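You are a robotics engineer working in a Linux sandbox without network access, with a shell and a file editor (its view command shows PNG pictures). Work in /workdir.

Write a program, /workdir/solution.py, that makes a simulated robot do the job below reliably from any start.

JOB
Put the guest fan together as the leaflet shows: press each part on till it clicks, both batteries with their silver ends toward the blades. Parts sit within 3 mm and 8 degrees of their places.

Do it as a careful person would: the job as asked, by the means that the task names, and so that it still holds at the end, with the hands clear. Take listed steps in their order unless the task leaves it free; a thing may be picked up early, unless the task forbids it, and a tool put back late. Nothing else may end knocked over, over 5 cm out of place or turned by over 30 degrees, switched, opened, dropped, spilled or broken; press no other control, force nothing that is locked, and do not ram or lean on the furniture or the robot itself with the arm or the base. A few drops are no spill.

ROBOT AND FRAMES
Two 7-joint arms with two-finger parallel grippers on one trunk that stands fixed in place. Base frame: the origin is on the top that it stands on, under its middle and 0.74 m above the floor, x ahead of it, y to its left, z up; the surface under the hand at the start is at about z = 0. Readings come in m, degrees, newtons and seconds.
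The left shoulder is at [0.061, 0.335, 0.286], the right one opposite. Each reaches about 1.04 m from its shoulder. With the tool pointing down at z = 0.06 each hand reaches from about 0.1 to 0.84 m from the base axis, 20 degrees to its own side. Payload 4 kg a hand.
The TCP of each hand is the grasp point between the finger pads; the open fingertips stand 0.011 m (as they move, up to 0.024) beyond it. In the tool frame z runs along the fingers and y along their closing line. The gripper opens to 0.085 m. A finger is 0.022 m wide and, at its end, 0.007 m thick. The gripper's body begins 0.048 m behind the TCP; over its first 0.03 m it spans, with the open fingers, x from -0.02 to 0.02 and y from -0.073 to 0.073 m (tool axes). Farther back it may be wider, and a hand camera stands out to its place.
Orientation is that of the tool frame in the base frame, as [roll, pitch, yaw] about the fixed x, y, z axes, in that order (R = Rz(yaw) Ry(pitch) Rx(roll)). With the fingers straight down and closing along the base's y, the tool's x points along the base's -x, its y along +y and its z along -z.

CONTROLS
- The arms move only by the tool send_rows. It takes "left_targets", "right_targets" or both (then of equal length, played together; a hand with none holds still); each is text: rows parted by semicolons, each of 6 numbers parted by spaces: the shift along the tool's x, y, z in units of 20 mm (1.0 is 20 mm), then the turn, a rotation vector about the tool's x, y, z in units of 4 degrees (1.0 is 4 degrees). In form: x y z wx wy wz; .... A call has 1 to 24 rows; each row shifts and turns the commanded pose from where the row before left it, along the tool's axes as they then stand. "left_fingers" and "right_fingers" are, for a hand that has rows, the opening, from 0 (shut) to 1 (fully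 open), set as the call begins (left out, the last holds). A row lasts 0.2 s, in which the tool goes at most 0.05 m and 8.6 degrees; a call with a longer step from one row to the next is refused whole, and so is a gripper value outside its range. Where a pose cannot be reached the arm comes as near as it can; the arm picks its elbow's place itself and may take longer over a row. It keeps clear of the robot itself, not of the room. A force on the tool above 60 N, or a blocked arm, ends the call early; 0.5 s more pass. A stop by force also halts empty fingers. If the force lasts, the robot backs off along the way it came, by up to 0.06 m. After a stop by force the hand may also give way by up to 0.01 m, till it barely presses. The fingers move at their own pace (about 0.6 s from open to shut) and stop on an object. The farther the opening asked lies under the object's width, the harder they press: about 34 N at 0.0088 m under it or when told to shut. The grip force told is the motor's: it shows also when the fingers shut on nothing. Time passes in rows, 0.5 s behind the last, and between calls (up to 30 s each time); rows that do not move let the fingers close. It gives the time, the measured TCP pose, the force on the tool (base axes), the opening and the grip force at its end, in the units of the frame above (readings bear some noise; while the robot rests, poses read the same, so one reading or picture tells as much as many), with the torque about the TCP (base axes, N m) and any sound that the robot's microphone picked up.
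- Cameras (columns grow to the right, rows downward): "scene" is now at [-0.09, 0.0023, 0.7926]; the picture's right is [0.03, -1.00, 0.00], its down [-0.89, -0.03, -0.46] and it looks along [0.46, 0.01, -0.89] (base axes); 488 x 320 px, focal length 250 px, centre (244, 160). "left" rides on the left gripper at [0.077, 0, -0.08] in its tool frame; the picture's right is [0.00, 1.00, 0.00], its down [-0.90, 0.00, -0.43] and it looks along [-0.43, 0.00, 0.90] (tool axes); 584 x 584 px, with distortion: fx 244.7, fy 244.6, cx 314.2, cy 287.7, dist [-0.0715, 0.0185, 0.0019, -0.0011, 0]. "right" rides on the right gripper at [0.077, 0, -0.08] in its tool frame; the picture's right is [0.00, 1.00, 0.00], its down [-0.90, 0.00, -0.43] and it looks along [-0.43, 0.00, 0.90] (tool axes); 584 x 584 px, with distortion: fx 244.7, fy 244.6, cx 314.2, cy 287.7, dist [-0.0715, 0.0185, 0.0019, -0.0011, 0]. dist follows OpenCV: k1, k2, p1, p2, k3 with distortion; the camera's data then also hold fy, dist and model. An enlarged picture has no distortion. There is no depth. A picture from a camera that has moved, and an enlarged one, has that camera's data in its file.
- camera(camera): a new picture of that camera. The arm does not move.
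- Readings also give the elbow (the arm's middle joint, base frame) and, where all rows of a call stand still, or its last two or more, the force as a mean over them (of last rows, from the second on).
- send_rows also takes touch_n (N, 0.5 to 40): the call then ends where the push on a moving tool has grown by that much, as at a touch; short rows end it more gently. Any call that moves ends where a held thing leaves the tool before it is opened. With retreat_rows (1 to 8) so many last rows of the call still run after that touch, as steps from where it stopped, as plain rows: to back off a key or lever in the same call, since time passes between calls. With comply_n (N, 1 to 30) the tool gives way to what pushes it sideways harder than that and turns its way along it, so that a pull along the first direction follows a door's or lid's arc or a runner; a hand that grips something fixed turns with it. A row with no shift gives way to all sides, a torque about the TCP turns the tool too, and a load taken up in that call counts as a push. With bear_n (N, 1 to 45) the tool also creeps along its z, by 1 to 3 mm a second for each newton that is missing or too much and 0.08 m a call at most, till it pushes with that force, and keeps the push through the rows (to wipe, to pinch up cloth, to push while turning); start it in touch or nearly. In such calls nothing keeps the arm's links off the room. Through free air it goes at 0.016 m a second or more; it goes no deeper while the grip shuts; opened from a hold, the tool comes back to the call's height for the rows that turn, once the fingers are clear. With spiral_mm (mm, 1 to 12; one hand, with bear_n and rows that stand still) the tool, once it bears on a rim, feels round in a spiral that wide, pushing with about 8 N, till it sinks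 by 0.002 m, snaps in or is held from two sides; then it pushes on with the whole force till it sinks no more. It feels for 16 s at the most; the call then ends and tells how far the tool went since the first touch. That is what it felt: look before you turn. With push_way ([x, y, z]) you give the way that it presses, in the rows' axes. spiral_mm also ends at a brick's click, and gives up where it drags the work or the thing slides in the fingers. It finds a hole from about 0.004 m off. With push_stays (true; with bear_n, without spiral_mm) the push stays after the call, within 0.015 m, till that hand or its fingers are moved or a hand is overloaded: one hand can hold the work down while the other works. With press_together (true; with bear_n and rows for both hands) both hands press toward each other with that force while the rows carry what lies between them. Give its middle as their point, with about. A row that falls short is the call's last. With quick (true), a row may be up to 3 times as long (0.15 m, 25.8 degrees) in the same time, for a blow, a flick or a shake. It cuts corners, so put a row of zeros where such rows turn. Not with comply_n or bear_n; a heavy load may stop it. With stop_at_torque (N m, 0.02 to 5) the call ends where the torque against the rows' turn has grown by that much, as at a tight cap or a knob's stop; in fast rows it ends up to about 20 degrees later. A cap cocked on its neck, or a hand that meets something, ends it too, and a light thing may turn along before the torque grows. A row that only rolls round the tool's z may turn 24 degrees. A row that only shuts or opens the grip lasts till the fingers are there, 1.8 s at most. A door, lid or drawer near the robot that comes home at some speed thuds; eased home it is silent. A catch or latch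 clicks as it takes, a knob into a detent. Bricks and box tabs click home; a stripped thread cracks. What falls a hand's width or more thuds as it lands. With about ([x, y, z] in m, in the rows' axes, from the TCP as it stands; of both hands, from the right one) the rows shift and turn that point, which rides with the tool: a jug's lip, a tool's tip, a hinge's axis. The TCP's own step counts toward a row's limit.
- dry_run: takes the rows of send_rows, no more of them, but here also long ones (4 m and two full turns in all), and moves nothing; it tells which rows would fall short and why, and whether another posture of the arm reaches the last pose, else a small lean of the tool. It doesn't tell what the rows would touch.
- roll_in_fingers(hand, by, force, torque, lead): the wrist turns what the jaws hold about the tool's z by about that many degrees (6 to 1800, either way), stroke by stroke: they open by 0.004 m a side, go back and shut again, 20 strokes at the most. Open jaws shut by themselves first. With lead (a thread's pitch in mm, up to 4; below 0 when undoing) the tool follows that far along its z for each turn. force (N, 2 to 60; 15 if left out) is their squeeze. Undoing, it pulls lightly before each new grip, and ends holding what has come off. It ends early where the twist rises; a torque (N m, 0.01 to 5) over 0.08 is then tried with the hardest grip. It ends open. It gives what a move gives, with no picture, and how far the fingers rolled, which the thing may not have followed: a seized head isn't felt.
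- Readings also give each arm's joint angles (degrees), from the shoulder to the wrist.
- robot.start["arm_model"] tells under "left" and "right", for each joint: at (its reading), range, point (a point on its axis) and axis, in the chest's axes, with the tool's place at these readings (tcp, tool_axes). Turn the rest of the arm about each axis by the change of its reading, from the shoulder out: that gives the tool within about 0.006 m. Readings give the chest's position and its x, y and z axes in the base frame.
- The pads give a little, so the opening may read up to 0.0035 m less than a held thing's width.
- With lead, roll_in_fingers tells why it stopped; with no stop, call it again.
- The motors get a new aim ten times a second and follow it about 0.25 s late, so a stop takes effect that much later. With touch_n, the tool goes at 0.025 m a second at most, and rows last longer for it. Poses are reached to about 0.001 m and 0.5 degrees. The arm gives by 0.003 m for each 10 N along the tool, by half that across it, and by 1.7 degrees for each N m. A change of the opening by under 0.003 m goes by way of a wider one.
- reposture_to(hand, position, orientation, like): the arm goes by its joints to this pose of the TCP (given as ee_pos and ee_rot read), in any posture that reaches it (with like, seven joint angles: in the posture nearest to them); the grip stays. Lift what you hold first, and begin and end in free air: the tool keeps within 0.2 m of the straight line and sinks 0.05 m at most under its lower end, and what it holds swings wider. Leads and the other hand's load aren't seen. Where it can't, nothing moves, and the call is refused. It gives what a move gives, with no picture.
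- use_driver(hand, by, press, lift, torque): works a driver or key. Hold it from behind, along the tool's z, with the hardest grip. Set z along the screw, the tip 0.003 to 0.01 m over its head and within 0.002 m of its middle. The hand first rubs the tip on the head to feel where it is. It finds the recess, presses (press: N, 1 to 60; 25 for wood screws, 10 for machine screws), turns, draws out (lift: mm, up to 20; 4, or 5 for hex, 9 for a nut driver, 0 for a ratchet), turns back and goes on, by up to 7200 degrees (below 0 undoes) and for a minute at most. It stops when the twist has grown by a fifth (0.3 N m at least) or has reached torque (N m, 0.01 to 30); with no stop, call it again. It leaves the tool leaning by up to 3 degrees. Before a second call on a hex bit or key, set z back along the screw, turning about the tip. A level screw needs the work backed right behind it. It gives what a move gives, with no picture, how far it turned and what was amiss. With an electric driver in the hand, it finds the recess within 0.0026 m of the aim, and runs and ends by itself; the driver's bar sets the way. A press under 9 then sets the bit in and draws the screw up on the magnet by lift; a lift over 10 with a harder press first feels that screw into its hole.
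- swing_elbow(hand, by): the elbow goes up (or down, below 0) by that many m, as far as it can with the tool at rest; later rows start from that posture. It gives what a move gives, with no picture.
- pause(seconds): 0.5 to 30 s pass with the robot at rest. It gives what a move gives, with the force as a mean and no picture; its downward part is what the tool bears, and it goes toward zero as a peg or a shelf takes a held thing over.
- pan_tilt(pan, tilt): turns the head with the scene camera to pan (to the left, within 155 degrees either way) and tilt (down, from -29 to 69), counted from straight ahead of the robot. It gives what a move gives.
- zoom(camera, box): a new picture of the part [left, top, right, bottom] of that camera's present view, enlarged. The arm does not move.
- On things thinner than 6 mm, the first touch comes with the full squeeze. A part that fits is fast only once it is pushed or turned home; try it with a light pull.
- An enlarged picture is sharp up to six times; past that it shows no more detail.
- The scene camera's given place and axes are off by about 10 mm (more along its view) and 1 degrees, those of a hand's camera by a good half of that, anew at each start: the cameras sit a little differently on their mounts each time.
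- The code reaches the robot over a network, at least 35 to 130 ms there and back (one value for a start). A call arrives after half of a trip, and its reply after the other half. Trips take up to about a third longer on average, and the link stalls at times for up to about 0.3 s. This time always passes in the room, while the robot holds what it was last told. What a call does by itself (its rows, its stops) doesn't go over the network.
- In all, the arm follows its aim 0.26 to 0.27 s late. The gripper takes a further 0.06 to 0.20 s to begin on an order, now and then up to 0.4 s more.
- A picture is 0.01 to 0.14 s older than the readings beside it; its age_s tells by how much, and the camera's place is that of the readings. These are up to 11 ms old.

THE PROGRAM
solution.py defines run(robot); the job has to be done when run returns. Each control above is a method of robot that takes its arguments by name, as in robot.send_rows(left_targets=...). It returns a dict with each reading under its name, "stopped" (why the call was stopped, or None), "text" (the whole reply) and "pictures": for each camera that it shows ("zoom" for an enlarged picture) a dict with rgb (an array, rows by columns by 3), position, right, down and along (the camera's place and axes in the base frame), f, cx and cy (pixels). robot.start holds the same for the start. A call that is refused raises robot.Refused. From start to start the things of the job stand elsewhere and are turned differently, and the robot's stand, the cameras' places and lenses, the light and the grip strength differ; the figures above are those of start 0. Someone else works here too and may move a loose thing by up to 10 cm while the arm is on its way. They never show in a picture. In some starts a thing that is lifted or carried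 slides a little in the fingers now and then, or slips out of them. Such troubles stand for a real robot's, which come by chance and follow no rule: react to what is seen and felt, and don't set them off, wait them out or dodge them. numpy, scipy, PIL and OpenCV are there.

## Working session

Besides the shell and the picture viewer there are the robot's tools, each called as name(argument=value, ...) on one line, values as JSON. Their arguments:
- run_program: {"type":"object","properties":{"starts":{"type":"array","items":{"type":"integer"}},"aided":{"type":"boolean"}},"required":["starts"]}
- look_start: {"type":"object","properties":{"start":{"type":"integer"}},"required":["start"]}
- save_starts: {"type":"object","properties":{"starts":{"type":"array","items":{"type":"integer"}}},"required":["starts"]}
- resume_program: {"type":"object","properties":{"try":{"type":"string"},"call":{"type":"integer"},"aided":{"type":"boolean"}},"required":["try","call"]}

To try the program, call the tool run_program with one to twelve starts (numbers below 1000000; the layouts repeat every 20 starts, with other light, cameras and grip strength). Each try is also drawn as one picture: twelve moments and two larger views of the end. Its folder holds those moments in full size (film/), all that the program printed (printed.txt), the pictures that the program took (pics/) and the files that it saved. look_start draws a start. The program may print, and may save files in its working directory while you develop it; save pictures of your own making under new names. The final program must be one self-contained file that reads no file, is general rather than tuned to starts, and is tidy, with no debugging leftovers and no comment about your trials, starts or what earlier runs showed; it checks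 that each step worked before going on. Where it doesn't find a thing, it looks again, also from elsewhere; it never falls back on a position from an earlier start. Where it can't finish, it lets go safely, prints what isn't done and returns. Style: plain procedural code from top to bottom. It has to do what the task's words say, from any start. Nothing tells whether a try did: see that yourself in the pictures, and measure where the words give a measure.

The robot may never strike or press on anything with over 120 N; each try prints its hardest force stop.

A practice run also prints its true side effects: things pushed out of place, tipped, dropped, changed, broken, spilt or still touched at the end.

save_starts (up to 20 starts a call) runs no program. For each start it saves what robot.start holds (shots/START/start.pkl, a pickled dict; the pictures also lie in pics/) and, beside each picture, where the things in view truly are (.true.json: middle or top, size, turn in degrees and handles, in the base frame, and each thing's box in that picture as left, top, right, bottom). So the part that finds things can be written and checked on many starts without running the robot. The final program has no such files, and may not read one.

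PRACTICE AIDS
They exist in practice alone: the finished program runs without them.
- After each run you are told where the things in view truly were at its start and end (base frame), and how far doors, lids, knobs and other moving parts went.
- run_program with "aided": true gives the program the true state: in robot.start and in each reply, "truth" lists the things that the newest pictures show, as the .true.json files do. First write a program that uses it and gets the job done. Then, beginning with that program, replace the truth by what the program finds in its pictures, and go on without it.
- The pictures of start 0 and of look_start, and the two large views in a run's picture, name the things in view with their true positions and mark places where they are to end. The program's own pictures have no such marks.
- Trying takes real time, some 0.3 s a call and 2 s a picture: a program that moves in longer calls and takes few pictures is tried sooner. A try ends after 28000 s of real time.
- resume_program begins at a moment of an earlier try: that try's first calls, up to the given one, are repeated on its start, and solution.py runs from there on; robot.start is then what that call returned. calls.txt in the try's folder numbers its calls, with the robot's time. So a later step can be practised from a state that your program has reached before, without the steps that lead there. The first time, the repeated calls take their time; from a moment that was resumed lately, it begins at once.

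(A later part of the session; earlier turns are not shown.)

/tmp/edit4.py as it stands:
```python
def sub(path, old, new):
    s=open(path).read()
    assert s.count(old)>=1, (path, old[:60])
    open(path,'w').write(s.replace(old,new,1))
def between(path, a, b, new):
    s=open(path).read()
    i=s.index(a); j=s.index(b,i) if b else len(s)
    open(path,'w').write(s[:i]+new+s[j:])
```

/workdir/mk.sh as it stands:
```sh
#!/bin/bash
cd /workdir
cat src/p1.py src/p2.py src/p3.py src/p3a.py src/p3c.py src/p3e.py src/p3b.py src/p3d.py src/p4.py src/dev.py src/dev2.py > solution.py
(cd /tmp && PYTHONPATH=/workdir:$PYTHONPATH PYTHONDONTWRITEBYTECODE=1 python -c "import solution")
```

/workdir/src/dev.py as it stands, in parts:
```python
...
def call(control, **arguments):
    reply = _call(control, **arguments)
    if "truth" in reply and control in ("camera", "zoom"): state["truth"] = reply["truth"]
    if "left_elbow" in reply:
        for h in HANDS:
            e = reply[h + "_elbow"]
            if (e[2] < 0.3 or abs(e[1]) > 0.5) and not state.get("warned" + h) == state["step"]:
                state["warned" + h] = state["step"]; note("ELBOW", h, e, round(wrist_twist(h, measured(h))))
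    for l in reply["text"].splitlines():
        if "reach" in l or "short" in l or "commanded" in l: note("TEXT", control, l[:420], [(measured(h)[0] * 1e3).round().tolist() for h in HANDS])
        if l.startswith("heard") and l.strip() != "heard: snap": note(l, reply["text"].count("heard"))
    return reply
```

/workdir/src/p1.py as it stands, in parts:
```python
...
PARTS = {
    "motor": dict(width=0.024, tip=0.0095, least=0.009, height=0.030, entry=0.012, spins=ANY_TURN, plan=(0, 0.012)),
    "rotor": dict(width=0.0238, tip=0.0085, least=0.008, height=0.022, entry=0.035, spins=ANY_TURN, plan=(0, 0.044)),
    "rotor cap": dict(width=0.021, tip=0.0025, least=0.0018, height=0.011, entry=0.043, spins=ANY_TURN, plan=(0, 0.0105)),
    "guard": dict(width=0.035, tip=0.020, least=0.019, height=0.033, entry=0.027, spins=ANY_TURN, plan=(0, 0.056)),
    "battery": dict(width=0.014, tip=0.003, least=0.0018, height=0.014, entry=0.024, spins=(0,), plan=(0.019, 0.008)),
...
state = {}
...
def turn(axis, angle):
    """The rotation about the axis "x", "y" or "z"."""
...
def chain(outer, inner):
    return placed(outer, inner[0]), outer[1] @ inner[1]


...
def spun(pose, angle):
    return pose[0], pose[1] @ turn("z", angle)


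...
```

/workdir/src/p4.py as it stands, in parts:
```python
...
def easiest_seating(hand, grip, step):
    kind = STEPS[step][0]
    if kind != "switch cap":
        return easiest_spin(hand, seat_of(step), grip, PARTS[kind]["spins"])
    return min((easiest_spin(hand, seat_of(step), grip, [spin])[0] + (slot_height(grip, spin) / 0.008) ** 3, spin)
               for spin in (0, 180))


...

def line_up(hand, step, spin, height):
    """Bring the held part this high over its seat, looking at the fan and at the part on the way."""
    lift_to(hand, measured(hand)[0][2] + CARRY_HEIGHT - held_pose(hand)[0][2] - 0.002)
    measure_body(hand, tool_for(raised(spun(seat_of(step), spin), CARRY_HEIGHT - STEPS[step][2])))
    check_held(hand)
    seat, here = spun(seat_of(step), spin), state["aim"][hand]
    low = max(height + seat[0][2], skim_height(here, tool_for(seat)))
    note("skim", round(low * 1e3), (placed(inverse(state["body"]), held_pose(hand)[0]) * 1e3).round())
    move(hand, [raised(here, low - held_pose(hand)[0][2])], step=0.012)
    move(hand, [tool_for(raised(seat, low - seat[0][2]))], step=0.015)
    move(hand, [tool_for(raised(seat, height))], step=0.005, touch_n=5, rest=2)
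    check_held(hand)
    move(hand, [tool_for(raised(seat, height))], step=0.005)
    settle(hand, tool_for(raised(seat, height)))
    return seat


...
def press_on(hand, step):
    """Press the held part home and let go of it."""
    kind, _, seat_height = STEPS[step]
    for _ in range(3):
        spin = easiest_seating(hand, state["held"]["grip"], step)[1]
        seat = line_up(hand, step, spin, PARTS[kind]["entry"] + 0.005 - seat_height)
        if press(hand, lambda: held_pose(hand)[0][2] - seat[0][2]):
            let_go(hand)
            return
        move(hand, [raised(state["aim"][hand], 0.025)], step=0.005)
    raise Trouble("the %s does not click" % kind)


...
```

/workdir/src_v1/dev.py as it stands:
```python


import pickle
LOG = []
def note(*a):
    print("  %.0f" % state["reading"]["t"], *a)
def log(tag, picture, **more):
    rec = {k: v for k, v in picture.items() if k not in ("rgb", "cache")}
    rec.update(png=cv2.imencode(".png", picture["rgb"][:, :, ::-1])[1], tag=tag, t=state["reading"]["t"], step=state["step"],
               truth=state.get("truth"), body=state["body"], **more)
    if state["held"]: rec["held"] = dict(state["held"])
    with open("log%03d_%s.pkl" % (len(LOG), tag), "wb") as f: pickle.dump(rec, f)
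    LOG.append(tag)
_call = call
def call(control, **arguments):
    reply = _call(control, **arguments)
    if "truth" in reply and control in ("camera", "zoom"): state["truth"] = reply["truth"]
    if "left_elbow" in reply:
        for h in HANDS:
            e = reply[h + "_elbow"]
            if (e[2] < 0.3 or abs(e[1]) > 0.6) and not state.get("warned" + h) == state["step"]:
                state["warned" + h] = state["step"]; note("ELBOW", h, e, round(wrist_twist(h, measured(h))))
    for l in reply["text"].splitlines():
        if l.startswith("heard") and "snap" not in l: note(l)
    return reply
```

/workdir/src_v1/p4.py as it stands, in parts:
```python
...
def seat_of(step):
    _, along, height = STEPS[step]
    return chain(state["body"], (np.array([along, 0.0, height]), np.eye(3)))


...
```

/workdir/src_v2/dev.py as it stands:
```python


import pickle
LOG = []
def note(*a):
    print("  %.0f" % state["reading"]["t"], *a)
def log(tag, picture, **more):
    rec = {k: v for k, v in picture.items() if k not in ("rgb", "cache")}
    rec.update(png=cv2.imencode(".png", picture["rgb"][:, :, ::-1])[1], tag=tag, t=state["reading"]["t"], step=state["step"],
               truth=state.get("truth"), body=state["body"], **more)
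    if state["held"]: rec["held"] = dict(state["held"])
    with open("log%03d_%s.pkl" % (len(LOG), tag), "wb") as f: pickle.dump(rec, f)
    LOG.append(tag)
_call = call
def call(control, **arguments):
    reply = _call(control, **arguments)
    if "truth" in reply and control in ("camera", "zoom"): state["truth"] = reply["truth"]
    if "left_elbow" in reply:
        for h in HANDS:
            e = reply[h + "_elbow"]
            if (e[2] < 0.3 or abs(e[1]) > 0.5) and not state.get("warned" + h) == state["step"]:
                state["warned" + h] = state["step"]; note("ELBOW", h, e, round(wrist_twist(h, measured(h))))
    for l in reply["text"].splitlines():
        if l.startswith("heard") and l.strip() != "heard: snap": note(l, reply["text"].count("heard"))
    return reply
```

```bash
cd /workdir; grep -v "found\|survey\|swing" runs/036_start132/diary.txt | cut -c1-260 | head -40
```

```text
115 0 TEXT send_rows left hand out of reach, approached as far as the arm can: row 6 (row 6: the arm would meet the other arm; short by 0.022 m and 4.0 degrees) [[174.0, -252.0, 241.0], [489.0, -411.0, 507.0]]
115 0 TEXT send_rows left hand out of reach, approached as far as the arm can: row 1 (row 1: the arm would meet the other arm; short by 0.033 m and 7.0 degrees) [[174.0, -252.0, 241.0], [489.0, -411.0, 507.0]]
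120 0 fit fallen cover [0.82] [ 187.8 -328.5    3.2] yaw89.2 tilt11.1 
120 0 plan cover 23.0 left (0, 25, 0, 0.029) 0 stopover
138 0 fit cover [0.87] [ 187.8 -328.8    3. ] yaw89.2 tilt11.1 T[-1.8  0.8 -3. ] yaw-0 tilt11
146 0 held cover 0.64 [ 0.1 -1.2 -0.1  0.4] T[-1.4 -1.5  1.5] yaw2 tilt9 w30.2
154 0 TEXT send_rows stopped in row 3 (left hand): the force on the tool changed by as much as was asked; the commanded pose now lies on the row's line, as far along as the tool got [[274.0, -293.0, 47.0], [489.0, -411.0, 507.0]]
164 0 TEXT send_rows stopped in row 8 (left hand): the force on the tool changed by as much as was asked; the commanded pose now lies on the row's line, as far along as the tool got [[207.0, -94.0, 34.0], [489.0, -411.0, 507.0]]
177 0 fit fallen cover [0.77] [198.3 -98.   -0.6] yaw31.8 tilt1.2 
193 0 fit cover [0.74] [198.  -98.8  -0. ] yaw31.7 tilt0.0 T[1.  0.8 0. ] yaw0 tilt0
195 0 fit cover [0.73 0.68] [197.9 -98.8  -0. ] yaw31.7 tilt0.0 T[1.1 0.8 0. ] yaw0 tilt0
201 0 held cover 0.70 [-0.3 -0.9 -0.   0.4] T[-1.3  0.  -0. ] yaw1 tilt0 w28.8
210 0 fit body [0.77] [123.9  28.1   0. ] yaw4.7 tilt0.0 T[-0.   0.5 -0. ] yaw0 tilt0
210 0 held cover 0.70 [-0.5 -0.9 -0.   0.1] T[-0.7 -1.2  0.2] yaw0 tilt1 w28.8
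210 0 skim 33 [ 92. -74.  65.]
215 0 held cover 0.78 [-1.5 -0.9 -0.4 -0.3] T[-0.3 -1.3  0.6] yaw-0 tilt0 w28.8
220 0 TEXT send_rows stopped in row 16 (left hand): the force on the tool changed by as much as was asked; the commanded pose now lies on the row's line, as far along as the tool got [[260.0, 38.0, 50.0], [489.0, -411.0, 507.0]]
226 0 pressed False left 8.3:-1,-0,0 8.4:-0,-0,4 8.3:-0,1,5 8.2:-1,-1,8 8.2:-0,1,11 8.2:-1,0,13 8.1:-2,1,15
232 0 fit body [0.79] [123.9  28.4   0. ] yaw4.8 tilt0.0 T[-0.1  0.3 -0. ] yaw0 tilt0
232 0 held cover 0.71 [-0.4 -0.8 -0.   0. ] T[-1.3 -1.5 -0.4] yaw0 tilt0 w28.8
232 0 skim 33 [ 92. -75.  64.]
237 0 held cover 0.79 [-1.4 -0.9 -0.4 -0.1] T[-0.6 -1.2 -0.6] yaw-0 tilt0 w28.8
250 0 pressed True left 0.5:1,0,3* 0.5:-0,1,6* 0.5:-1,0,8*
266 1 The fan is put together.
```

```bash
cd /workdir; sed -i 's/if "reach" in l or "short" in l or "commanded" in l: note/if "reach" in l and control != "swing_elbow": note/' src/dev.py; grep -c "pressed True" runs/0{25,26,28,30}*/diary.txt 2>/dev/null | awk -F: '{s+=$2} END {print s}'; grep "pressed False" runs/0{24,25,26,27,28,29,30}*/diary.txt | cut -c1-250
```

```text
129
runs/025_start80/diary.txt:413 6 pressed False 8.1 [-1.2, 0.6, 14.2]
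runs/026_start81/diary.txt:714 7 pressed False right 1.1:-0,-0,4 0.9:0,-0,6 0.8:-0,-1,8 0.7:-1,-1,10 0.6:-1,-1,12 0.5:-2,-2,14 0.4:-2,-2,16 0.3:-3,-2,18 0.3:-2,-2,20 0.2:-4,-3,22 0.2:-2,-4,23 0.1:-3,-5,26 0.1:-3,-4,27 -0.0:-5,-5,29
runs/026_start84/diary.txt:600 7 pressed False right 1.1:1,1,6 1.0:3,-1,10 1.0:3,-1,11 0.9:3,-1,13 0.9:4,-2,15 0.8:4,-3,16 0.7:4,-3,18 0.7:4,-4,19 0.7:4,-1,19 0.6:5,-4,23 0.2:6,-3,26 0.1:6,-3,26 -0.0:7,-4,28 -0.1:7,-3,29
runs/026_start88/diary.txt:506 7 pressed False right 2.2:1,0,-0 2.2:1,-0,3 1.9:1,-0,4 1.6:1,0,4 1.3:1,-0,7 1.1:1,-1,10 1.1:2,-1,13 1.1:2,-0,13 0.9:2,0,18 0.9:2,-3,19 0.8:4,-3,23 0.7:4,-2,25 0.5:3,-2,26 0.5:4,-3,30
runs/026_start90/diary.txt:536 6 pressed False right 8.5:1,-0,0 8.5:-0,-1,3 8.6:-0,-0,4 8.5:0,0,6 8.4:-0,-0,9 8.4:0,0,10 8.3:1,0,13 8.3:1,0,15
runs/028_start92/diary.txt:551 6 pressed False left 8.2:-1,0,1 8.1:1,0,2 8.0:2,0,6 7.9:0,-0,9 7.7:-0,-1,12 6.2:-1,2,11 6.1:-2,1,11 6.3:-2,1,14 6.3:-1,1,15 6.3:0,2,17 6.1:-0,1,20 5.8:-0,2,22 5.7:1,1,25 5.6:2,4,29
runs/028_start92/diary.txt:672 7 pressed False left 1.1:-1,-1,6 0.9:0,-1,8 0.6:0,1,10 0.4:-1,-0,12 0.4:-1,-1,13 0.3:-1,-1,14 0.2:1,1,17 0.1:1,0,20 -0.0:-0,-0,19 -0.5:1,-0,24 -0.6:0,0,24 -0.7:-1,-0,26 -0.8:0,2,29grep: runs/024*/diary.txt: No such file or directory
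grep: runs/027*/diary.txt: No such file or directory
```

```bash
cd /workdir; cat > /tmp/e4.py <<'EOF'
exec(open('/tmp/edit4.py').read())
sub('src/p4.py','def line_up(hand, step, spin, height):','def line_up(hand, step, spin, height, aside=0.0):')
sub('src/p4.py','''    seat, here = spun(seat_of(step), spin), state["aim"][hand]
''','''    seat, here = chain(seat_of(step), (np.array([0, aside, 0]), turn("z", spin))), state["aim"][hand]
''')
sub('src/p4.py','''    for _ in range(3):
        spin = easiest_seating(hand, state["held"]["grip"], step)[1]
        seat = line_up(hand, step, spin, PARTS[kind]["entry"] + 0.005 - seat_height)
''','''    for aside in (0.0, 0.0008, -0.0008):
        spin = easiest_seating(hand, state["held"]["grip"], step)[1]
        seat = line_up(hand, step, spin, PARTS[kind]["entry"] + 0.005 - seat_height, aside)
''')
EOF
python /tmp/e4.py; ./mk.sh
```

```text
(no output)
```

run_program(starts=[117,90,83,121,122,123,124,125], aided=true)

```text
start 117: the program crashed; ended at 456 s after 358 calls; force stops 0; side effects: none; picture: runs/037_start117/film.png
truly, at the start (base frame, m): fan body middle [0.324, 0.049, 0.013], turned -88.0 degrees; fan motor middle [0.121, 0.099, 0.015], turned 146.0 degrees; five-blade rotor middle [0.252, 0.334, 0.016], turned -44.0 degrees; rotor cap middle [0.178, 0.181, 0.006], turned -60.0 degrees; fan guard middle [0.39, 0.356, 0.021], turned -94.0 degrees; blue battery middle [0.421, -0.234, 0.012], turned 54.0 degrees; blue battery middle [0.146, -0.195, 0.007], turned -9.0 degrees; battery cover middle [0.126, -0.057, 0.009], turned -145.0 degrees; switch cap middle [0.385, -0.346, 0.011], turned -138.0 degrees; guest fan leaflet middle [0.59, -0.005, 0.133], turned -91.0 degrees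; fan head tray middle [0.325, 0.35, 0.006], turned -94.0 degrees; fan handle tray middle [0.329, -0.242, 0.006], turned -90.0 degrees
truly, at the end (base frame, m): fan body middle [0.225, 0.024, 0.013], turned -113.0 degrees; five-blade rotor middle [0.256, 0.089, 0.032], turned -35.0 degrees; rotor cap middle [0.254, 0.091, 0.044], turned -8.0 degrees; fan guard middle [0.254, 0.091, 0.037], turned -147.0 degrees; blue battery middle [0.19, -0.059, 0.019], turned -113.0 degrees; battery cover middle [0.201, -0.033, 0.021], turned -113.0 degrees; switch cap middle [0.385, -0.346, 0.011], turned -138.0 degrees; fan handle tray middle [0.329, -0.242, 0.006], turned -90.0 degrees; guest fan leaflet middle [0.59, -0.005, 0.133], turned -91.0 degrees; fan head tray middle [0.325, 0.35, 0.006], turned -94.0 degrees
51/0 Trying again: the left hand does not see the marks on the fan
Traceback (most recent call last):
  File "solution.py", line 1855, in run
    fit_part(state["step"], careful=tries > 1)
    ~~~~~~~~^^^^^^^^^^^^^^^^^^^^^^^^^^^^^^^^^^
  File "solution.py", line 1814, in fit_part
    if cost > 4 or stopover: note("plan", kind, round(cost, 1), hand, grip and grip["name"][1:], spin, "stopover" * stopover)
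                                                                                                       ~~~~~~~~~~~^~~~~~~~~~
TypeError: can't multiply sequence by non-int of type 'numpy.bool'

start 90: the program crashed; ended at 425 s after 311 calls; force stops 0; side effects: none; picture: runs/037_start90/film.png
truly, at the start (base frame, m): fan body middle [0.293, 0.057, 0.013], turned -165.0 degrees; fan motor middle [0.476, 0.21, 0.015], turned -89.0 degrees; five-blade rotor middle [0.291, 0.393, 0.016], turned 117.0 degrees; rotor cap middle [0.328, 0.228, 0.006], turned -154.0 degrees; fan guard middle [0.424, 0.405, 0.021], turned -86.0 degrees; blue battery middle [0.247, -0.078, 0.007], turned -6.0 degrees; blue battery middle [0.47, -0.141, 0.012], turned -2.0 degrees; battery cover middle [0.424, -0.257, 0.014], turned 0.0 degrees; switch cap middle [0.386, -0.332, 0.011], turned 157.0 degrees; fan head tray middle [0.36, 0.39, 0.006], turned -86.0 degrees; fan handle tray middle [0.371, -0.225, 0.006], turned -90.0 degrees; guest fan leaflet middle [0.668, 0.07, 0.133], turned -89.0 degrees
truly, at the end (base frame, m): fan body middle [0.295, 0.061, 0.013], turned -164.0 degrees; fan motor middle [0.364, 0.081, 0.019], turned -74.0 degrees; five-blade rotor middle [0.362, 0.083, 0.032], turned 149.0 degrees; rotor cap middle [0.364, 0.081, 0.044], turned -49.0 degrees; fan guard middle [0.364, 0.081, 0.037], turned -25.0 degrees; blue battery middle [0.263, 0.051, 0.019], turned -164.0 degrees; battery cover middle [0.235, 0.043, 0.021], turned 17.0 degrees; fan handle tray middle [0.371, -0.225, 0.006], turned -90.0 degrees; fan head tray middle [0.36, 0.39, 0.006], turned -86.0 degrees; guest fan leaflet middle [0.668, 0.07, 0.133],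 turned -89.0 degrees
Traceback (most recent call last):
  File "solution.py", line 1855, in run
    fit_part(state["step"], careful=tries > 1)
    ~~~~~~~~^^^^^^^^^^^^^^^^^^^^^^^^^^^^^^^^^^
  File "solution.py", line 1814, in fit_part
    if cost > 4 or stopover: note("plan", kind, round(cost, 1), hand, grip and grip["name"][1:], spin, "stopover" * stopover)
                                                                                                       ~~~~~~~~~~~^~~~~~~~~~
TypeError: can't multiply sequence by non-int of type 'numpy.bool'

start 83: the program ran to its end; ended at 554 s after 416 calls; force stops 0; side effects: none; picture: runs/037_start83/film.png
truly, at the start (base frame, m): fan body middle [0.401, -0.129, 0.013], turned -114.0 degrees; fan motor middle [0.17, 0.012, 0.015], turned 4.0 degrees; five-blade rotor middle [0.266, 0.195, 0.016], turned 100.0 degrees; rotor cap middle [0.275, -0.031, 0.006], turned 95.0 degrees; fan guard middle [0.397, 0.252, 0.021], turned -160.0 degrees; blue battery middle [0.315, -0.509, 0.012], turned -19.0 degrees; blue battery middle [0.151, -0.186, 0.007], turned 11.0 degrees; battery cover middle [0.199, -0.336, 0.009], turned -92.0 degrees; switch cap middle [0.271, -0.198, 0.006], turned -141.0 degrees; guest fan leaflet middle [0.654, -0.138, 0.133], turned -90.0 degrees; fan handle tray middle [0.371, -0.425, 0.006], turned -90.0 degrees; fan head tray middle [0.347, 0.195, 0.006], turned -80.0 degrees
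truly, at the end (base frame, m): fan body middle [0.401, -0.127, 0.013], turned -111.0 degrees; fan motor middle [0.428, -0.06, 0.019], turned 59.0 degrees; five-blade rotor middle [0.425, -0.059, 0.032], turned 156.0 degrees; rotor cap middle [0.428, -0.06, 0.044], turned 165.0 degrees; fan guard middle [0.428, -0.06, 0.037], turned -90.0 degrees; blue battery middle [0.389, -0.159, 0.019], turned -112.0 degrees; battery cover middle [0.379, -0.185, 0.021], turned -112.0 degrees; switch cap middle [0.404, -0.12, 0.018], turned -134.0 degrees
277/4 Trying again: stopped in row 3 (left hand): the held thing left the tool; the commanded pose is now the measured one
554/8 The fan is put together.

start 121: the program crashed; ended at 482 s after 374 calls; force stops 0; side effects: none; picture: runs/037_start121/film.png
truly, at the start (base frame, m): fan body middle [0.326, 0.059, 0.013], turned -2.0 degrees; fan motor middle [0.209, -0.11, 0.015], turned -151.0 degrees; five-blade rotor middle [0.284, 0.24, 0.016], turned 116.0 degrees; rotor cap middle [0.254, -0.045, 0.006], turned 21.0 degrees; fan guard middle [0.396, 0.313, 0.021], turned -75.0 degrees; blue battery middle [0.314, -0.155, 0.007], turned -122.0 degrees; blue battery middle [0.341, -0.332, 0.012], turned -8.0 degrees; battery cover middle [0.427, -0.345, 0.014], turned 109.0 degrees; switch cap middle [0.198, -0.211, 0.006], turned 142.0 degrees; guest fan leaflet middle [0.645, -0.131, 0.133], turned -87.0 degrees; fan head tray middle [0.336, 0.286, 0.006], turned -75.0 degrees; fan handle tray middle [0.371, -0.325, 0.006], turned -90.0 degrees
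truly, at the end (base frame, m): fan body middle [0.337, 0.059, 0.013], turned -1.0 degrees; fan motor middle [0.265, 0.06, 0.019], turned 177.0 degrees; five-blade rotor middle [0.263, 0.062, 0.032], turned 117.0 degrees; fan guard middle [0.264, 0.06, 0.037], turned -135.0 degrees; battery cover middle [0.399, 0.058, 0.021], turned 178.0 degrees; switch cap middle [0.198, -0.211, 0.006], turned 142.0 degrees; fan head tray middle [0.336, 0.286, 0.006], turned -75.0 degrees; guest fan leaflet middle [0.645, -0.131, 0.133], turned -87.0 degrees; fan handle tray middle [0.371, -0.325, 0.006], turned -90.0 degrees
171/2 Trying again: the rotor cap is no longer where it was
Traceback (most recent call last):
  File "solution.py", line 1855, in run
    fit_part(state["step"], careful=tries > 1)
    ~~~~~~~~^^^^^^^^^^^^^^^^^^^^^^^^^^^^^^^^^^
  File "solution.py", line 1814, in fit_part
    if cost > 4 or stopover: note("plan", kind, round(cost, 1), hand, grip and grip["name"][1:], spin, "stopover" * stopover)
                                                                                                       ~~~~~~~~~~~^~~~~~~~~~
TypeError: can't multiply sequence by non-int of type 'numpy.bool'

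start 122: the program crashed; ended at 304 s after 234 calls; force stops 0; side effects: none; picture: runs/037_start122/film.png
truly, at the start (base frame, m): fan body middle [0.246, -0.062, 0.013], turned -18.0 degrees; fan motor middle [0.196, 0.06, 0.015], turned 146.0 degrees; five-blade rotor middle [0.218, 0.322, 0.016], turned -105.0 degrees; rotor cap middle [0.455, 0.269, 0.006], turned 112.0 degrees; fan guard middle [0.342, 0.296, 0.021], turned -90.0 degrees; blue battery middle [0.217, -0.292, 0.012], turned -152.0 degrees; blue battery middle [0.213, -0.336, 0.012], turned 7.0 degrees; battery cover middle [0.368, -0.227, 0.014], turned 39.0 degrees; switch cap middle [0.307, -0.301, 0.011], turned 65.0 degrees; fan handle tray middle [0.312, -0.286, 0.006], turned -89.0 degrees; guest fan leaflet middle [0.602, -0.03, 0.133], turned -93.0 degrees; fan head tray middle [0.277, 0.286, 0.006], turned -90.0 degrees
truly, at the end (base frame, m): fan body middle [0.245, -0.061, 0.013], turned -18.0 degrees; fan motor middle [0.176, -0.039, 0.02], turned 143.0 degrees; five-blade rotor middle [0.177, -0.042, 0.033], turned -73.0 degrees; rotor cap middle [0.176, -0.039, 0.045], turned 49.0 degrees; fan guard middle [0.176, -0.039, 0.037], turned -154.0 degrees; blue battery middle [0.277, -0.071, 0.019], turned -18.0 degrees; blue battery middle [0.213, -0.336, 0.012], turned 7.0 degrees; battery cover middle [0.368, -0.227, 0.014], turned 39.0 degrees; switch cap middle [0.307, -0.301, 0.011], turned 65.0 degrees; fan handle tray middle [0.312, -0.286, 0.006], turned -89.0 degrees; guest fan leaflet middle [0.602, -0.03, 0.133], turned -93.0 degrees; fan head tray middle [0.277, 0.286, 0.006], turned -90.0 degrees
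Traceback (most recent call last):
  File "solution.py", line 1855, in run
    fit_part(state["step"], careful=tries > 1)
    ~~~~~~~~^^^^^^^^^^^^^^^^^^^^^^^^^^^^^^^^^^
  File "solution.py", line 1814, in fit_part
    if cost > 4 or stopover: note("plan", kind, round(cost, 1), hand, grip and grip["name"][1:], spin, "stopover" * stopover)
                                                                                                       ~~~~~~~~~~~^~~~~~~~~~
TypeError: can't multiply sequence by non-int of type 'numpy.bool'

start 123: the program ran to its end; ended at 494 s after 355 calls; force stops 0; side effects: none; picture: runs/037_start123/film.png
truly, at the start (base frame, m): fan body middle [0.401, -0.129, 0.013], turned -114.0 degrees; fan motor middle [0.17, 0.012, 0.015], turned 4.0 degrees; five-blade rotor middle [0.266, 0.195, 0.016], turned 100.0 degrees; rotor cap middle [0.275, -0.031, 0.006], turned 95.0 degrees; fan guard middle [0.397, 0.252, 0.021], turned -160.0 degrees; blue battery middle [0.315, -0.509, 0.012], turned -19.0 degrees; blue battery middle [0.151, -0.186, 0.007], turned 11.0 degrees; battery cover middle [0.199, -0.336, 0.009], turned -92.0 degrees; switch cap middle [0.271, -0.198, 0.006], turned -141.0 degrees; fan handle tray middle [0.371, -0.425, 0.006], turned -90.0 degrees; guest fan leaflet middle [0.654, -0.138, 0.133], turned -90.0 degrees; fan head tray middle [0.347, 0.195, 0.006], turned -80.0 degrees
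truly, at the end (base frame, m): fan body middle [0.403, -0.128, 0.013], turned -113.0 degrees; fan motor middle [0.431, -0.061, 0.019], turned 57.0 degrees; five-blade rotor middle [0.428, -0.06, 0.032], turned 155.0 degrees; rotor cap middle [0.431, -0.061, 0.044], turned 163.0 degrees; fan guard middle [0.431, -0.061, 0.037], turned -92.0 degrees; blue battery middle [0.39, -0.159, 0.019], turned -113.0 degrees; battery cover middle [0.379, -0.185, 0.021], turned -113.0 degrees; switch cap middle [0.406, -0.12, 0.018], turned -135.0 degrees
494/8 The fan is put together.

start 124: the program ran to its end; ended at 1116 s after 779 calls; force stops 0; side effects: none; picture: runs/037_start124/film.png
truly, at the start (base frame, m): fan body middle [0.44, -0.006, 0.013], turned -102.0 degrees; fan motor middle [0.261, 0.164, 0.02], turned -45.0 degrees; five-blade rotor middle [0.295, 0.308, 0.016], turned -84.0 degrees; rotor cap middle [0.184, -0.016, 0.006], turned -57.0 degrees; fan guard middle [0.451, 0.232, 0.021], turned -103.0 degrees; blue battery middle [0.196, -0.076, 0.007], turned -95.0 degrees; blue battery middle [0.351, -0.374, 0.012], turned 33.0 degrees; battery cover middle [0.323, -0.268, 0.014], turned 178.0 degrees; switch cap middle [0.334, -0.22, 0.011], turned -51.0 degrees; fan head tray middle [0.366, 0.278, 0.006], turned -84.0 degrees; fan handle tray middle [0.347, -0.328, 0.006], turned -87.0 degrees; guest fan leaflet middle [0.653, -0.045, 0.133], turned -89.0 degrees
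truly, at the end (base frame, m): fan body middle [0.442, -0.009, 0.013], turned -103.0 degrees; fan motor middle [0.459, 0.061, 0.019], turned 24.0 degrees; five-blade rotor middle [0.462, 0.06, 0.032], turned -23.0 degrees; rotor cap middle [0.459, 0.061, 0.044], turned -6.0 degrees; fan guard middle [0.459, 0.061, 0.037], turned -38.0 degrees; blue battery middle [0.434, -0.042, 0.019], turned -104.0 degrees; battery cover middle [0.427, -0.07, 0.021], turned -103.0 degrees; switch cap middle [0.444, -0.001, 0.018], turned -64.0 degrees
98/0 Trying again: the motor is no longer where it was
233/2 Trying again: stopped in row 9 (right hand): the held thing left the tool; the commanded pose is now the measured one
295/2 Trying again: there is no way to grip the rotor cap
454/2 Trying again: the rotor cap is nowhere to be seen
523/2 Trying again: there is no way to grip the rotor cap
587/2 Trying again: there is no way to grip the rotor cap
674/2 Trying again: there is no way to grip the rotor cap
875/4 Trying again: stopped in row 6 (right hand): the held thing left the tool; the commanded pose is now the measured one
1116/8 The fan is put together.

start 125: the program crashed; ended at 610 s after 399 calls; force stops 0; side effects: none; picture: runs/037_start125/film.png
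truly, at the start (base frame, m): fan body middle [0.196, 0.05, 0.013], turned -90.0 degrees; fan motor middle [0.2, 0.393, 0.02], turned 119.0 degrees; five-blade rotor middle [0.38, 0.182, 0.011], turned -151.0 degrees; rotor cap middle [0.147, 0.352, 0.006], turned -138.0 degrees; fan guard middle [0.303, 0.395, 0.021], turned -163.0 degrees; blue battery middle [0.416, 0.018, 0.007], turned 47.0 degrees; blue battery middle [0.348, -0.138, 0.012], turned 50.0 degrees; battery cover middle [0.419, -0.215, 0.014], turned 76.0 degrees; switch cap middle [0.294, -0.3, 0.011], turned -71.0 degrees; guest fan leaflet middle [0.597, 0.061, 0.133], turned -93.0 degrees; fan handle tray middle [0.312, -0.226, 0.006], turned -91.0 degrees; fan head tray middle [0.321, 0.345, 0.006], turned -90.0 degrees
truly, at the end (base frame, m): fan body middle [0.195, 0.053, 0.013], turned -89.0 degrees; fan motor middle [0.193, 0.125, 0.019], turned 151.0 degrees; five-blade rotor middle [0.196, 0.123, 0.032], turned -50.0 degrees; rotor cap middle [0.147, 0.352, 0.006], turned -138.0 degrees; fan guard middle [0.303, 0.395, 0.021], turned -163.0 degrees; blue battery middle [0.416, 0.018, 0.007], turned 47.0 degrees; blue battery middle [0.348, -0.138, 0.012], turned 50.0 degrees; battery cover middle [0.419, -0.215, 0.014], turned 76.0 degrees; fan head tray middle [0.321, 0.345, 0.006], turned -90.0 degrees; fan handle tray middle [0.312, -0.226, 0.006], turned -91.0 degrees; guest fan leaflet middle [0.597, 0.061, 0.133], turned -93.0 degrees
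104/0 Trying again: stopped in row 1 (right hand): the held thing left the tool; the commanded pose is now the measured one
177/0 Trying again: the motor is no longer where it was
249/0 Trying again: the motor is no longer where it was
322/0 Trying again: the motor is no longer where it was
Traceback (most recent call last):
  File "solution.py", line 1855, in run
    fit_part(state["step"], careful=tries > 1)
    ~~~~~~~~^^^^^^^^^^^^^^^^^^^^^^^^^^^^^^^^^^
  File "solution.py", line 1814, in fit_part
    if cost > 4 or stopover: note("plan", kind, round(cost, 1), hand, grip and grip["name"][1:], spin, "stopover" * stopover)
                                                                                                       ~~~~~~~~~~~^~~~~~~~~~
TypeError: can't multiply sequence by non-int of type 'numpy.bool'
```

```bash
cd /workdir; sed -i 's/"stopover" \* stopover/"stopover" * bool(stopover)/' src/p4.py; grep -v "swing\|survey\|fit body\|found body\|found guard\|found cover\|found switch" runs/037_start124/diary.txt | cut -c1-200 | sed -n '1,200p' | awk '$1>200 && $1<1000'
```

```text
207 1 heard: snap, pop 1
209 1 pressed True right 0.4:1,-1,3* 0.4:1,-0,4* 0.4:2,-0,7*
218 2 fit rotor cap [0.8] [184. -16.  -0.] yaw1.0 tilt0.0 T[0. 0. 0.] yaw-58 tilt0
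220 2 fit rotor cap [0.77 0.68] [184.  -16.1   0. ] yaw1.0 tilt0.0 T[ 0.   0.1 -0. ] yaw-58 tilt0
228 2 held rotor cap 0.73 [-0.1 -0.7  0.  -0.3] T[-0.4 -1.8  0.1] yaw-58 tilt0 w20.5
233 2 Trying again: stopped in row 9 (right hand): the held thing left the tool; the commanded pose is now the measured one
243 2 found battery [(np.float64(0.72), [343, -386]), (np.float64(0.7), [197, -92]), (np.float64(0.44), [196, -106]), (np.float64(0.39), [356, -379])]
243 2 found rotor cap [(0.4, [494, 159]), (0.39, [33, 22]), (0.38, [32, -57]), (0.32, [40, 368])]
264 2 fit fallen rotor cap [0.21] [411.  -78.3  25. ] yaw-31.0 tilt112.9 
284 2 fit fallen rotor cap [0.41] [514.  218.9   2.9] yaw177.5 tilt75.0 
295 2 fit fallen rotor cap [0.59] [ -1.3 -26.   51.7] yaw90.3 tilt127.8 
295 2 plan rotor cap 54.5 left ('tipped', array([-0.98,  0.  ,  0.17]), 0.007, 0.002) 165 stopover
295 2 Trying again: there is no way to grip the rotor cap
308 2 found battery [(np.float64(0.72), [343, -386]), (np.float64(0.69), [197, -92]), (np.float64(0.43), [196, -106]), (np.float64(0.4), [356, -379])]
308 2 found rotor cap [(np.float64(0.4), [33, 22]), (np.float64(0.4), [494, 159]), (np.float64(0.38), [32, -57]), (np.float64(0.32), [259, -60])]
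329 2 fit fallen rotor cap [0.19] [411.2 -78.3  25.7] yaw-29.2 tilt115.9 
341 2 fit fallen rotor cap [0.45] [205.  -77.2  14.2] yaw175.4 tilt88.9 
363 2 fit fallen rotor cap [0.41] [512.6 213.8   5.9] yaw162.2 tilt78.8 
373 2 fit fallen rotor cap [0.55] [  0.4 -25.7  51.7] yaw90.1 tilt128.5 
394 2 fit fallen rotor cap [0.57] [-5.6 25.1 52.9] yaw-89.9 tilt128.1 
410 2 found rotor cap [(np.float64(0.41), [505, 182]), (np.float64(0.3), [410, 167]), (np.float64(0.26), [445, 133]), (np.float64(0.25), [504, 173])]
413 2 found rotor cap [(np.float64(0.35), [258, -41]), (np.float64(0.33), [257, 154]), (np.float64(0.3), [235, 174]), (np.float64(0.27), [22, -33])]
418 2 found rotor cap [(np.float64(0.34), [269, -302]), (np.float64(0.31), [338, -382]), (np.float64(0.27), [494, -246]), (np.float64(0.27), [467, -196])]
432 2 found rotor cap [(np.float64(0.42), [335, -383]), (np.float64(0.28), [40, -368]), (np.float64(0.27), [227, -437]), (np.float64(0.25), [37, -391])]
440 2 found rotor cap [(np.float64(0.31), [324, 378]), (np.float64(0.29), [294, 380]), (np.float64(0.27), [601, 160]), (np.float64(0.26), [508, 266])]
454 2 found rotor cap [(np.float64(0.44), [37, 285]), (np.float64(0.31), [103, 326]), (np.float64(0.27), [66, 386]), (np.float64(0.25), [96, 343])]
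454 2 Trying again: the rotor cap is nowhere to be seen
462 2 found battery [(np.float64(0.72), [343, -386]), (np.float64(0.69), [197, -92]), (np.float64(0.46), [196, -106]), (np.float64(0.39), [356, -379])]
462 2 found rotor cap [(np.float64(0.4), [494, 159]), (np.float64(0.38), [33, 22]), (np.float64(0.33), [40, 368]), (np.float64(0.32), [30, -38])]
482 2 fit fallen rotor cap [0.21] [411.5 -78.1  25.4] yaw-27.3 tilt113.6 
503 2 fit fallen rotor cap [0.42] [504.8 218.6  10.5] yaw-179.4 tilt105.8 
523 2 fit fallen rotor cap [0.6] [-18.8  29.8  35.9] yaw-89.9 tilt65.2 
523 2 plan rotor cap 66.8 right ('tipped', array([ 1.,  0., -0.]), 0.007, 0.002) 0 stopover
523 2 Trying again: there is no way to grip the rotor cap
535 2 found battery [(np.float64(0.71), [343, -386]), (np.float64(0.7), [197, -92]), (np.float64(0.44), [196, -106]), (np.float64(0.4), [356, -379])]
535 2 found rotor cap [(np.float64(0.4), [494, 159]), (np.float64(0.38), [32, -57]), (np.float64(0.38), [35, 22]), (np.float64(0.33), [40, 367])]
555 2 fit fallen rotor cap [0.17] [411.  -78.3  25.1] yaw-30.7 tilt114.0 
577 2 fit fallen rotor cap [0.45] [515.7 220.1   5.2] yaw-173.3 tilt77.7 
587 2 fit fallen rotor cap [0.59] [ -1.8 -26.3  51.9] yaw90.2 tilt128.1 
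587 2 plan rotor cap 54.0 left ('tipped', array([-0.98,  0.  ,  0.17]), 0.007, 0.002) 165 stopover
587 2 Trying again: there is no way to grip the rotor cap
600 2 found battery [(np.float64(0.73), [343, -386]), (np.float64(0.61), [195, -92]), (np.float64(0.43), [196, -106]), (np.float64(0.35), [356, -380])]
600 2 found rotor cap [(np.float64(0.4), [494, 158]), (np.float64(0.39), [33, 22]), (np.float64(0.38), [32, -57]), (np.float64(0.31), [69, 398])]
620 2 fit fallen rotor cap [0.2] [410.1 -76.5  30.3] yaw-37.4 tilt115.9 
642 2 fit fallen rotor cap [0.41] [503.6 217.7   7.3] yaw175.2 tilt104.6 
652 2 fit fallen rotor cap [0.58] [ -8.8 -30.   37.7] yaw90.0 tilt55.6 
674 2 fit fallen rotor cap [0.62] [-8.7 33.  42.5] yaw-90.0 tilt65.4 
674 2 plan rotor cap 62.3 right ('tipped', array([0.98, 0.  , 0.17]), 0.007, 0.002) 345 stopover
674 2 Trying again: there is no way to grip the rotor cap
686 2 found battery [(np.float64(0.72), [343, -386]), (np.float64(0.69), [197, -92]), (np.float64(0.45), [196, -106]), (np.float64(0.35), [356, -380])]
686 2 found rotor cap [(np.float64(0.4), [494, 159]), (np.float64(0.39), [33, 22]), (np.float64(0.32), [30, -38]), (np.float64(0.31), [259, -60])]
707 2 fit fallen rotor cap [0.17] [400.3 -71.8  25.7] yaw-23.8 tilt89.0 
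718 2 fit fallen rotor cap [0.89] [256.1 -43.2   9.9] yaw56.4 tilt83.9 
718 2 plan rotor cap 1.4 right ('tipped', array([-0.94,  0.  , -0.34]), 0.007, 0.005) 180 stopover
726 2 fit rotor cap [0.82] [256.  -43.3   9.9] yaw56.4 tilt83.9 T[  3.    5.3 -13.9] yaw-87 tilt83
735 2 held rotor cap 0.79 [-0.8 -0.7  0.3  0.1] T[ 8.9 -1.  12.2] yaw-87 tilt84 w20.8
769 2 fit fallen rotor cap [0.81] [299.4  16.8   0.3] yaw-11.5 tilt0.3 
781 2 fit rotor cap [0.83] [299.   16.9  -0. ] yaw-11.5 tilt0.0 T[-0.   0.1  0. ] yaw-84 tilt0
783 2 fit rotor cap [0.83 0.78] [299.1  16.9  -0. ] yaw-11.5 tilt0.0 T[-0.1  0.1  0. ] yaw-84 tilt0
788 2 held rotor cap 0.78 [-0.4 -0.7  0.  -0.5] T[-0.5 -0.6 -0. ] yaw-83 tilt0 w20.6
796 2 held rotor cap 0.73 [-0.3 -0.8  0.   0.3] T[ 0.1 -1.  -0.4] yaw-83 tilt0 w20.6
796 2 skim 50 [108. -62.  63.]
802 2 held rotor cap 0.81 [-0.3 -0.7  0.  -0.2] T[ 0.4 -1.  -0.5] yaw-83 tilt0 w20.6
814 2 pressed True right 1.0:-0,-1,3 0.9:1,-0,6 0.8:1,-0,8 0.7:0,-1,8 0.7:1,0,8 -0.4:1,-1,10*
823 3 fit guard [0.84] [450.9 232.1   4.7] yaw1.0 tilt0.0 T[ 0.1 -0.1  0.3] yaw-104 tilt0
825 3 fit guard [0.83 0.76] [450.9 232.2   4.8] yaw1.0 tilt0.0 T[ 0.1 -0.2  0.2] yaw-104 tilt0
830 3 held guard 0.78 [-0.4 -0.7  0.  -0.5] T[-0.1 -0.8  0.2] yaw-104 tilt0 w34.5
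839 3 held guard 0.52 [-1.1 -0.7 -0.  -1.6] T[-1.2 -0.7  3. ] yaw-100 tilt1 w34.5
839 3 skim 56 [  63. -109.   64.]
845 3 held guard 0.50 [-0.8 -0.3  0.1 -1.2] T[-1.2 -1.2  4.1] yaw-100 tilt2 w34.5
851 3 pressed True right 1.9:-0,-1,5* 1.9:0,-0,8*
863 4 fit battery [0.62] [196.9 -76.7  -0. ] yaw-94.8 tilt0.0 T[-0.9  0.7  0. ] yaw-0 tilt0
865 4 fit battery [0.62 0.74] [196.8 -76.8  -0.1] yaw-94.9 tilt0.0 T[-0.8  0.8  0.1] yaw-0 tilt0
872 4 held battery 0.79 [ 0.2 -0.9  0.1  0.4] T[ 1.1 -1.1 -0.4] yaw0 tilt3 w13.9
875 4 Trying again: stopped in row 6 (right hand): the held thing left the tool; the commanded pose is now the measured one
896 4 found battery [(np.float64(0.72), [343, -386]), (np.float64(0.71), [196, -76]), (np.float64(0.39), [356, -379]), (np.float64(0.38), [194, -90])]
916 4 fit fallen battery [0.73] [195.7 -59.6  -0.2] yaw-91.4 tilt1.0 
923 4 fit battery [0.55] [195.9 -59.7  -0. ] yaw-90.8 tilt0.0 T[ 0.1  0.7 -3. ] yaw-0 tilt36
925 4 fit battery [0.6  0.69] [195.9 -60.   -0.2] yaw-90.8 tilt0.0 T[ 0.1  1.  -2.8] yaw-0 tilt36
930 4 held battery 0.73 [ 0.1 -0.7  0.2  0.5] T[ 1.1 -1.4  2.6] yaw-0 tilt39 w13.7
936 4 held battery 0.74 [ 0.1 -0.7  0.2  0.4] T[ 0.9 -1.5  2.5] yaw0 tilt39 w13.7
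936 4 skim 30 [148. -73.  64.]
941 4 held battery 0.77 [ 0.2 -0.7  0.1  0.5] T[ 0.3 -1.2  2.6] yaw0 tilt39 w13.7
950 4 pressed True right 0.7:1,-1,5* -0.3:1,-1,6* -0.4:2,-1,7*
959 5 fit battery [0.63] [ 351.3 -374.1    5. ] yaw32.6 tilt0.0 T[-0.3  0.1  0. ] yaw0 tilt0
962 5 fit battery [0.61 0.68] [ 351.2 -374.1    5. ] yaw32.8 tilt0.0 T[-0.2  0.1  0. ] yaw0 tilt0
970 5 held battery 0.62 [ 0.1 -0.8 -0.   0.3] T[-0.  -1.6  0.2] yaw0 tilt2 w14.1
978 5 held battery 0.69 [-0.3 -0.9  0.1  0.7] T[-0.7 -0.1  0.4] yaw-0 tilt2 w14.1
978 5 skim 33 [121.  73.  63.]
983 5 held battery 0.66 [-0.3 -1.   0.1  0.7] T[ 0.3 -0.7  0.8] yaw0 tilt2 w14.1
991 5 pressed True right 0.3:1,-1,5* -0.1:1,-1,7*
```

```bash
cd /workdir; grep -v "swing\|survey\|fit body\|found body\|found guard\|found cover\|found switch\|found batt\|found rotor" runs/037_start125/diary.txt | cut -c1-200; grep -v "swing\|survey\|fit body\|found" runs/037_start121/diary.txt | cut -c1-200 | awk '$1>160 && $1<240'; grep -v "swing\|survey\|fit body\|found" runs/037_start83/diary.txt | cut -c1-200 | awk '$1>260 && $1<360'
```

```text
23 0 found motor [(0.79, [210, 373]), (0.54, [205, 367]), (0.46, [31, 18]), (0.44, [34, -59])]
93 0 fit motor [0.66] [199.2 394.    5. ] yaw0.4 tilt0.0 T[ 0.8 -1.  -0. ] yaw119 tilt0
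95 0 fit motor [0.59 0.74] [199.2 393.8   4.9] yaw0.4 tilt0.0 T[ 0.8 -0.8  0.1] yaw119 tilt0
101 0 held motor 0.71 [-0.4  0.5 -0.1  0.3] T[-0.3  0.4 -1.5] yaw119 tilt0 w23.6
104 0 Trying again: stopped in row 1 (right hand): the held thing left the tool; the commanded pose is now the measured one
118 0 found motor [(0.76, [222, 365]), (0.5, [23, -576]), (0.46, [31, 18]), (0.46, [34, -59])]
153 0 fit fallen motor [0.59] [210.9 385.4  18.3] yaw141.8 tilt175.5 
153 0 plan motor 12.6 left ('tipped', array([-0.64,  0.  ,  0.77]), -0.007, 0.002) 165 stopover
177 0 fit motor [0.19] [211.3 386.1  18.3] yaw141.8 tilt175.5 T[  0.7  -1.1 -13.3] yaw-22 tilt0
177 0 Trying again: the motor is no longer where it was
190 0 found motor [(0.76, [222, 365]), (0.46, [34, -59]), (0.46, [31, 18]), (0.44, [22, -15])]
225 0 fit fallen motor [0.6] [210.9 385.5  18.6] yaw139.7 tilt175.3 
225 0 plan motor 12.3 left ('tipped', array([-0.5 ,  0.  ,  0.87]), -0.004, 0.002) 120 stopover
249 0 fit motor [0.19] [210.7 386.   18.6] yaw139.7 tilt175.3 T[  1.3  -1.  -13.6] yaw-20 tilt0
249 0 Trying again: the motor is no longer where it was
262 0 found motor [(0.76, [222, 365]), (0.46, [31, 18]), (0.46, [34, -59]), (0.39, [24, -19])]
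290 0 TEXT send_rows right hand out of reach, approached as far as the arm can: row 8 (row 8: the arm would meet the other arm; short by 0.007 m and 1.0 degrees) [[489.0, 411.0, 508.0], [185.0, 286.0,
291 0 TEXT send_rows right hand out of reach, approached as far as the arm can: row 1 (row 1: the arm would meet the other arm; short by 0.033 m and 3.0 degrees) [[489.0, 411.0, 508.0], [186.0, 286.0,
295 0 fit fallen motor [0.6] [210.1 386.1  24.4] yaw-109.1 tilt168.4 
295 0 plan motor 8.6 left ('tipped', array([-0.77,  0.  ,  0.64]), 0, 0.005) 210 stopover
322 0 fit motor [0.17] [210.4 386.5  24.3] yaw-109.1 tilt168.4 T[  1.6  -1.5 -19.3] yaw-131 tilt0
322 0 Trying again: the motor is no longer where it was
336 0 found motor [(0.76, [222, 365]), (0.47, [34, -59]), (0.45, [31, 18]), (0.45, [24, -19])]
371 0 fit fallen motor [0.58] [210.8 391.8  20.4] yaw95.4 tilt142.0 
371 0 plan motor 10.7 right ('tipped', array([0.94, 0.  , 0.34]), 0, 0.0035) 345 stopover
381 0 fit motor [0.4] [210.7 391.6  20.4] yaw95.4 tilt142.0 T[  1.3  -6.6 -15.4] yaw25 tilt0
390 0 held motor 0.46 [0.4 0.4 0.  0.2] T[-14.    1.    8.9] yaw32 tilt0 w23.6
419 0 fit fallen motor [0.61] [264.  161.   12.1] yaw-179.1 tilt90.4 
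419 0 plan motor 0.9 left ('tipped', array([-0.94,  0.  , -0.34]), 0.004, 0.005) 180 stopover
442 0 fit motor [0.55] [264.7 160.7  12. ] yaw-179.1 tilt90.4 T[ 15.3  -0.7 -14. ] yaw-87 tilt91
451 0 held motor 0.63 [ 1.3  1.2 -0.6 -0.5] T[19.6  1.   8. ] yaw-84 tilt91 w23.6
484 0 ELBOW left [0.0958, -0.0903, 0.2959] 59
487 0 fit fallen motor [0.7] [359.6 -19.1  -1.6] yaw84.3 tilt1.1 
520 0 fit motor [0.67] [359.9 -18.9   0.1] yaw84.3 tilt0.0 T[ 0.1 -1.1 -0.1] yaw-45 tilt0
522 0 fit motor [0.66 0.61] [360.  -18.9  -0. ] yaw84.3 tilt0.0 T[ 0.  -1.1  0. ] yaw-45 tilt0
530 0 held motor 0.56 [ 1.1  0.5  0.  -0.2] T[0.5 0.9 0.1] yaw-45 tilt0 w23.4
537 0 held motor 0.58 [0.9 0.5 0.1 0.4] T[0.3 0.8 0.4] yaw-45 tilt0 w23.4
537 0 skim 33 [109.  63.  64.]
543 0 held motor 0.56 [ 1.1  0.5  0.1 -0.3] T[0.1 1.1 0.5] yaw-45 tilt0 w23.4
552 0 pressed True right 0.3:1,-1,2 -0.8:-0,-1,3* -0.8:2,0,4* -0.8:1,1,6*
564 1 fit rotor [0.69] [382.6 184.7  -0. ] yaw64.5 tilt0.0 T[-0.  -1.2  0. ] yaw145 tilt0
566 1 fit rotor [0.69 0.55] [382.7 184.7   0. ] yaw64.4 tilt0.0 T[-0.  -1.2 -0. ] yaw145 tilt0
573 1 held rotor 0.58 [ 0.8  0.4 -0.   0.6] T[1.  0.8 0.1] yaw146 tilt0 w24.0
580 1 held rotor 0.59 [ 0.7  0.5  0.1 -0.5] T[0.5 0.9 0.2] yaw146 tilt0 w24.0
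580 1 skim 42 [ 63. 108.  64.]
586 1 held rotor 0.59 [ 0.8  0.5  0.  -0.5] T[-0.1  0.8  0.1] yaw145 tilt1 w24.0
605 1 pressed True right 11.9:-0,0,-0 11.1:1,0,-0 10.1:1,0,0 7.6:1,-0,-0 7.8:-0,-1,-1 6.7:-1,0,-0 5.6:0,-0,0 4.5:-0,1,-0 3.5:-0,-0,0 3.6:0,0,0 2.3:1,-0,-0 1.3:-0,-1,1 1.0:-0,0,2 -0.0:0,-1,3* -0.0:1,-1
161 1 pressed True right 0.2:-1,-2,5* 0.1:-0,-1,7*
169 2 fit rotor cap [0.83] [254.2 -45.1  -0. ] yaw0.0 tilt0.0 T[-0.2  0.1  0. ] yaw21 tilt0
171 2 fit rotor cap [0.83 0.04] [254.2 -45.1  -0. ] yaw0.0 tilt0.0 T[51.8 17.1  0. ] yaw36 tilt0
171 2 Trying again: the rotor cap is no longer where it was
205 2 fit fallen rotor cap [0.78] [306.8 -28.4   0.2] yaw-1.9 tilt0.6 
213 2 fit rotor cap [0.79] [307.  -28.4  -0. ] yaw-1.9 tilt0.0 T[-1.   0.4  0. ] yaw38 tilt0
215 2 fit rotor cap [0.53 0.85] [306.6 -28.5   0. ] yaw-1.9 tilt0.0 T[-0.6  0.5 -0. ] yaw38 tilt0
220 2 held rotor cap 0.78 [-1.6  0.2 -0.1 -0.5] T[-2.3 -0.1 -0.3] yaw38 tilt0 w20.7
224 2 held rotor cap 0.82 [-1.5  0.2 -0.   0.2] T[-2.1 -0.3 -0.4] yaw38 tilt0 w20.7
224 2 skim 50 [  -1. -125.   64.]
230 2 held rotor cap 0.84 [-1.4  0.2 -0.1  0.3] T[-2.3 -0.2  0. ] yaw38 tilt0 w20.7
261 4 fit battery [0.63] [ 150.9 -186.1   -0. ] yaw10.6 tilt0.0 T[0.1 0.1 0. ] yaw0 tilt0
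263 4 fit battery [0.58 0.7 ] [ 151.1 -186.1   -0. ] yaw11.1 tilt0.0 T[-0.1  0.1  0. ] yaw-0 tilt0
271 4 held battery 0.69 [-0.1  0.8  0.   0.7] T[-0.7  0.5  0.5] yaw-0 tilt0 w13.8
277 4 Trying again: stopped in row 3 (left hand): the held thing left the tool; the commanded pose is now the measured one
310 4 fit fallen battery [0.74] [ 240.  -114.    -0.6] yaw-58.7 tilt0.1 
318 4 fit battery [0.65] [ 240.2 -114.3   -0. ] yaw-58.6 tilt0.0 T[-0.2  0.3  0. ] yaw-0 tilt0
320 4 fit battery [0.53 0.71] [ 240.1 -114.6   -0.1] yaw-58.8 tilt0.0 T[-0.1  0.6  0.1] yaw-0 tilt0
328 4 held battery 0.75 [-0.1  0.8  0.   0.5] T[-0.1  0.4  0. ] yaw0 tilt2 w13.3
333 4 held battery 0.62 [-0.3  1.1  0.1  0.3] T[-0.5  0.7  0.6] yaw-0 tilt3 w13.3
333 4 skim 30 [  43. -109.   63.]
338 4 held battery 0.64 [-0.2  0.9  0.1  0.7] T[-0.2  0.2  0.9] yaw0 tilt2 w13.3
348 4 pressed True left 1.4:-1,-1,4 0.9:-1,-0,5* -0.1:-1,0,5* -0.1:-1,0,7*
```

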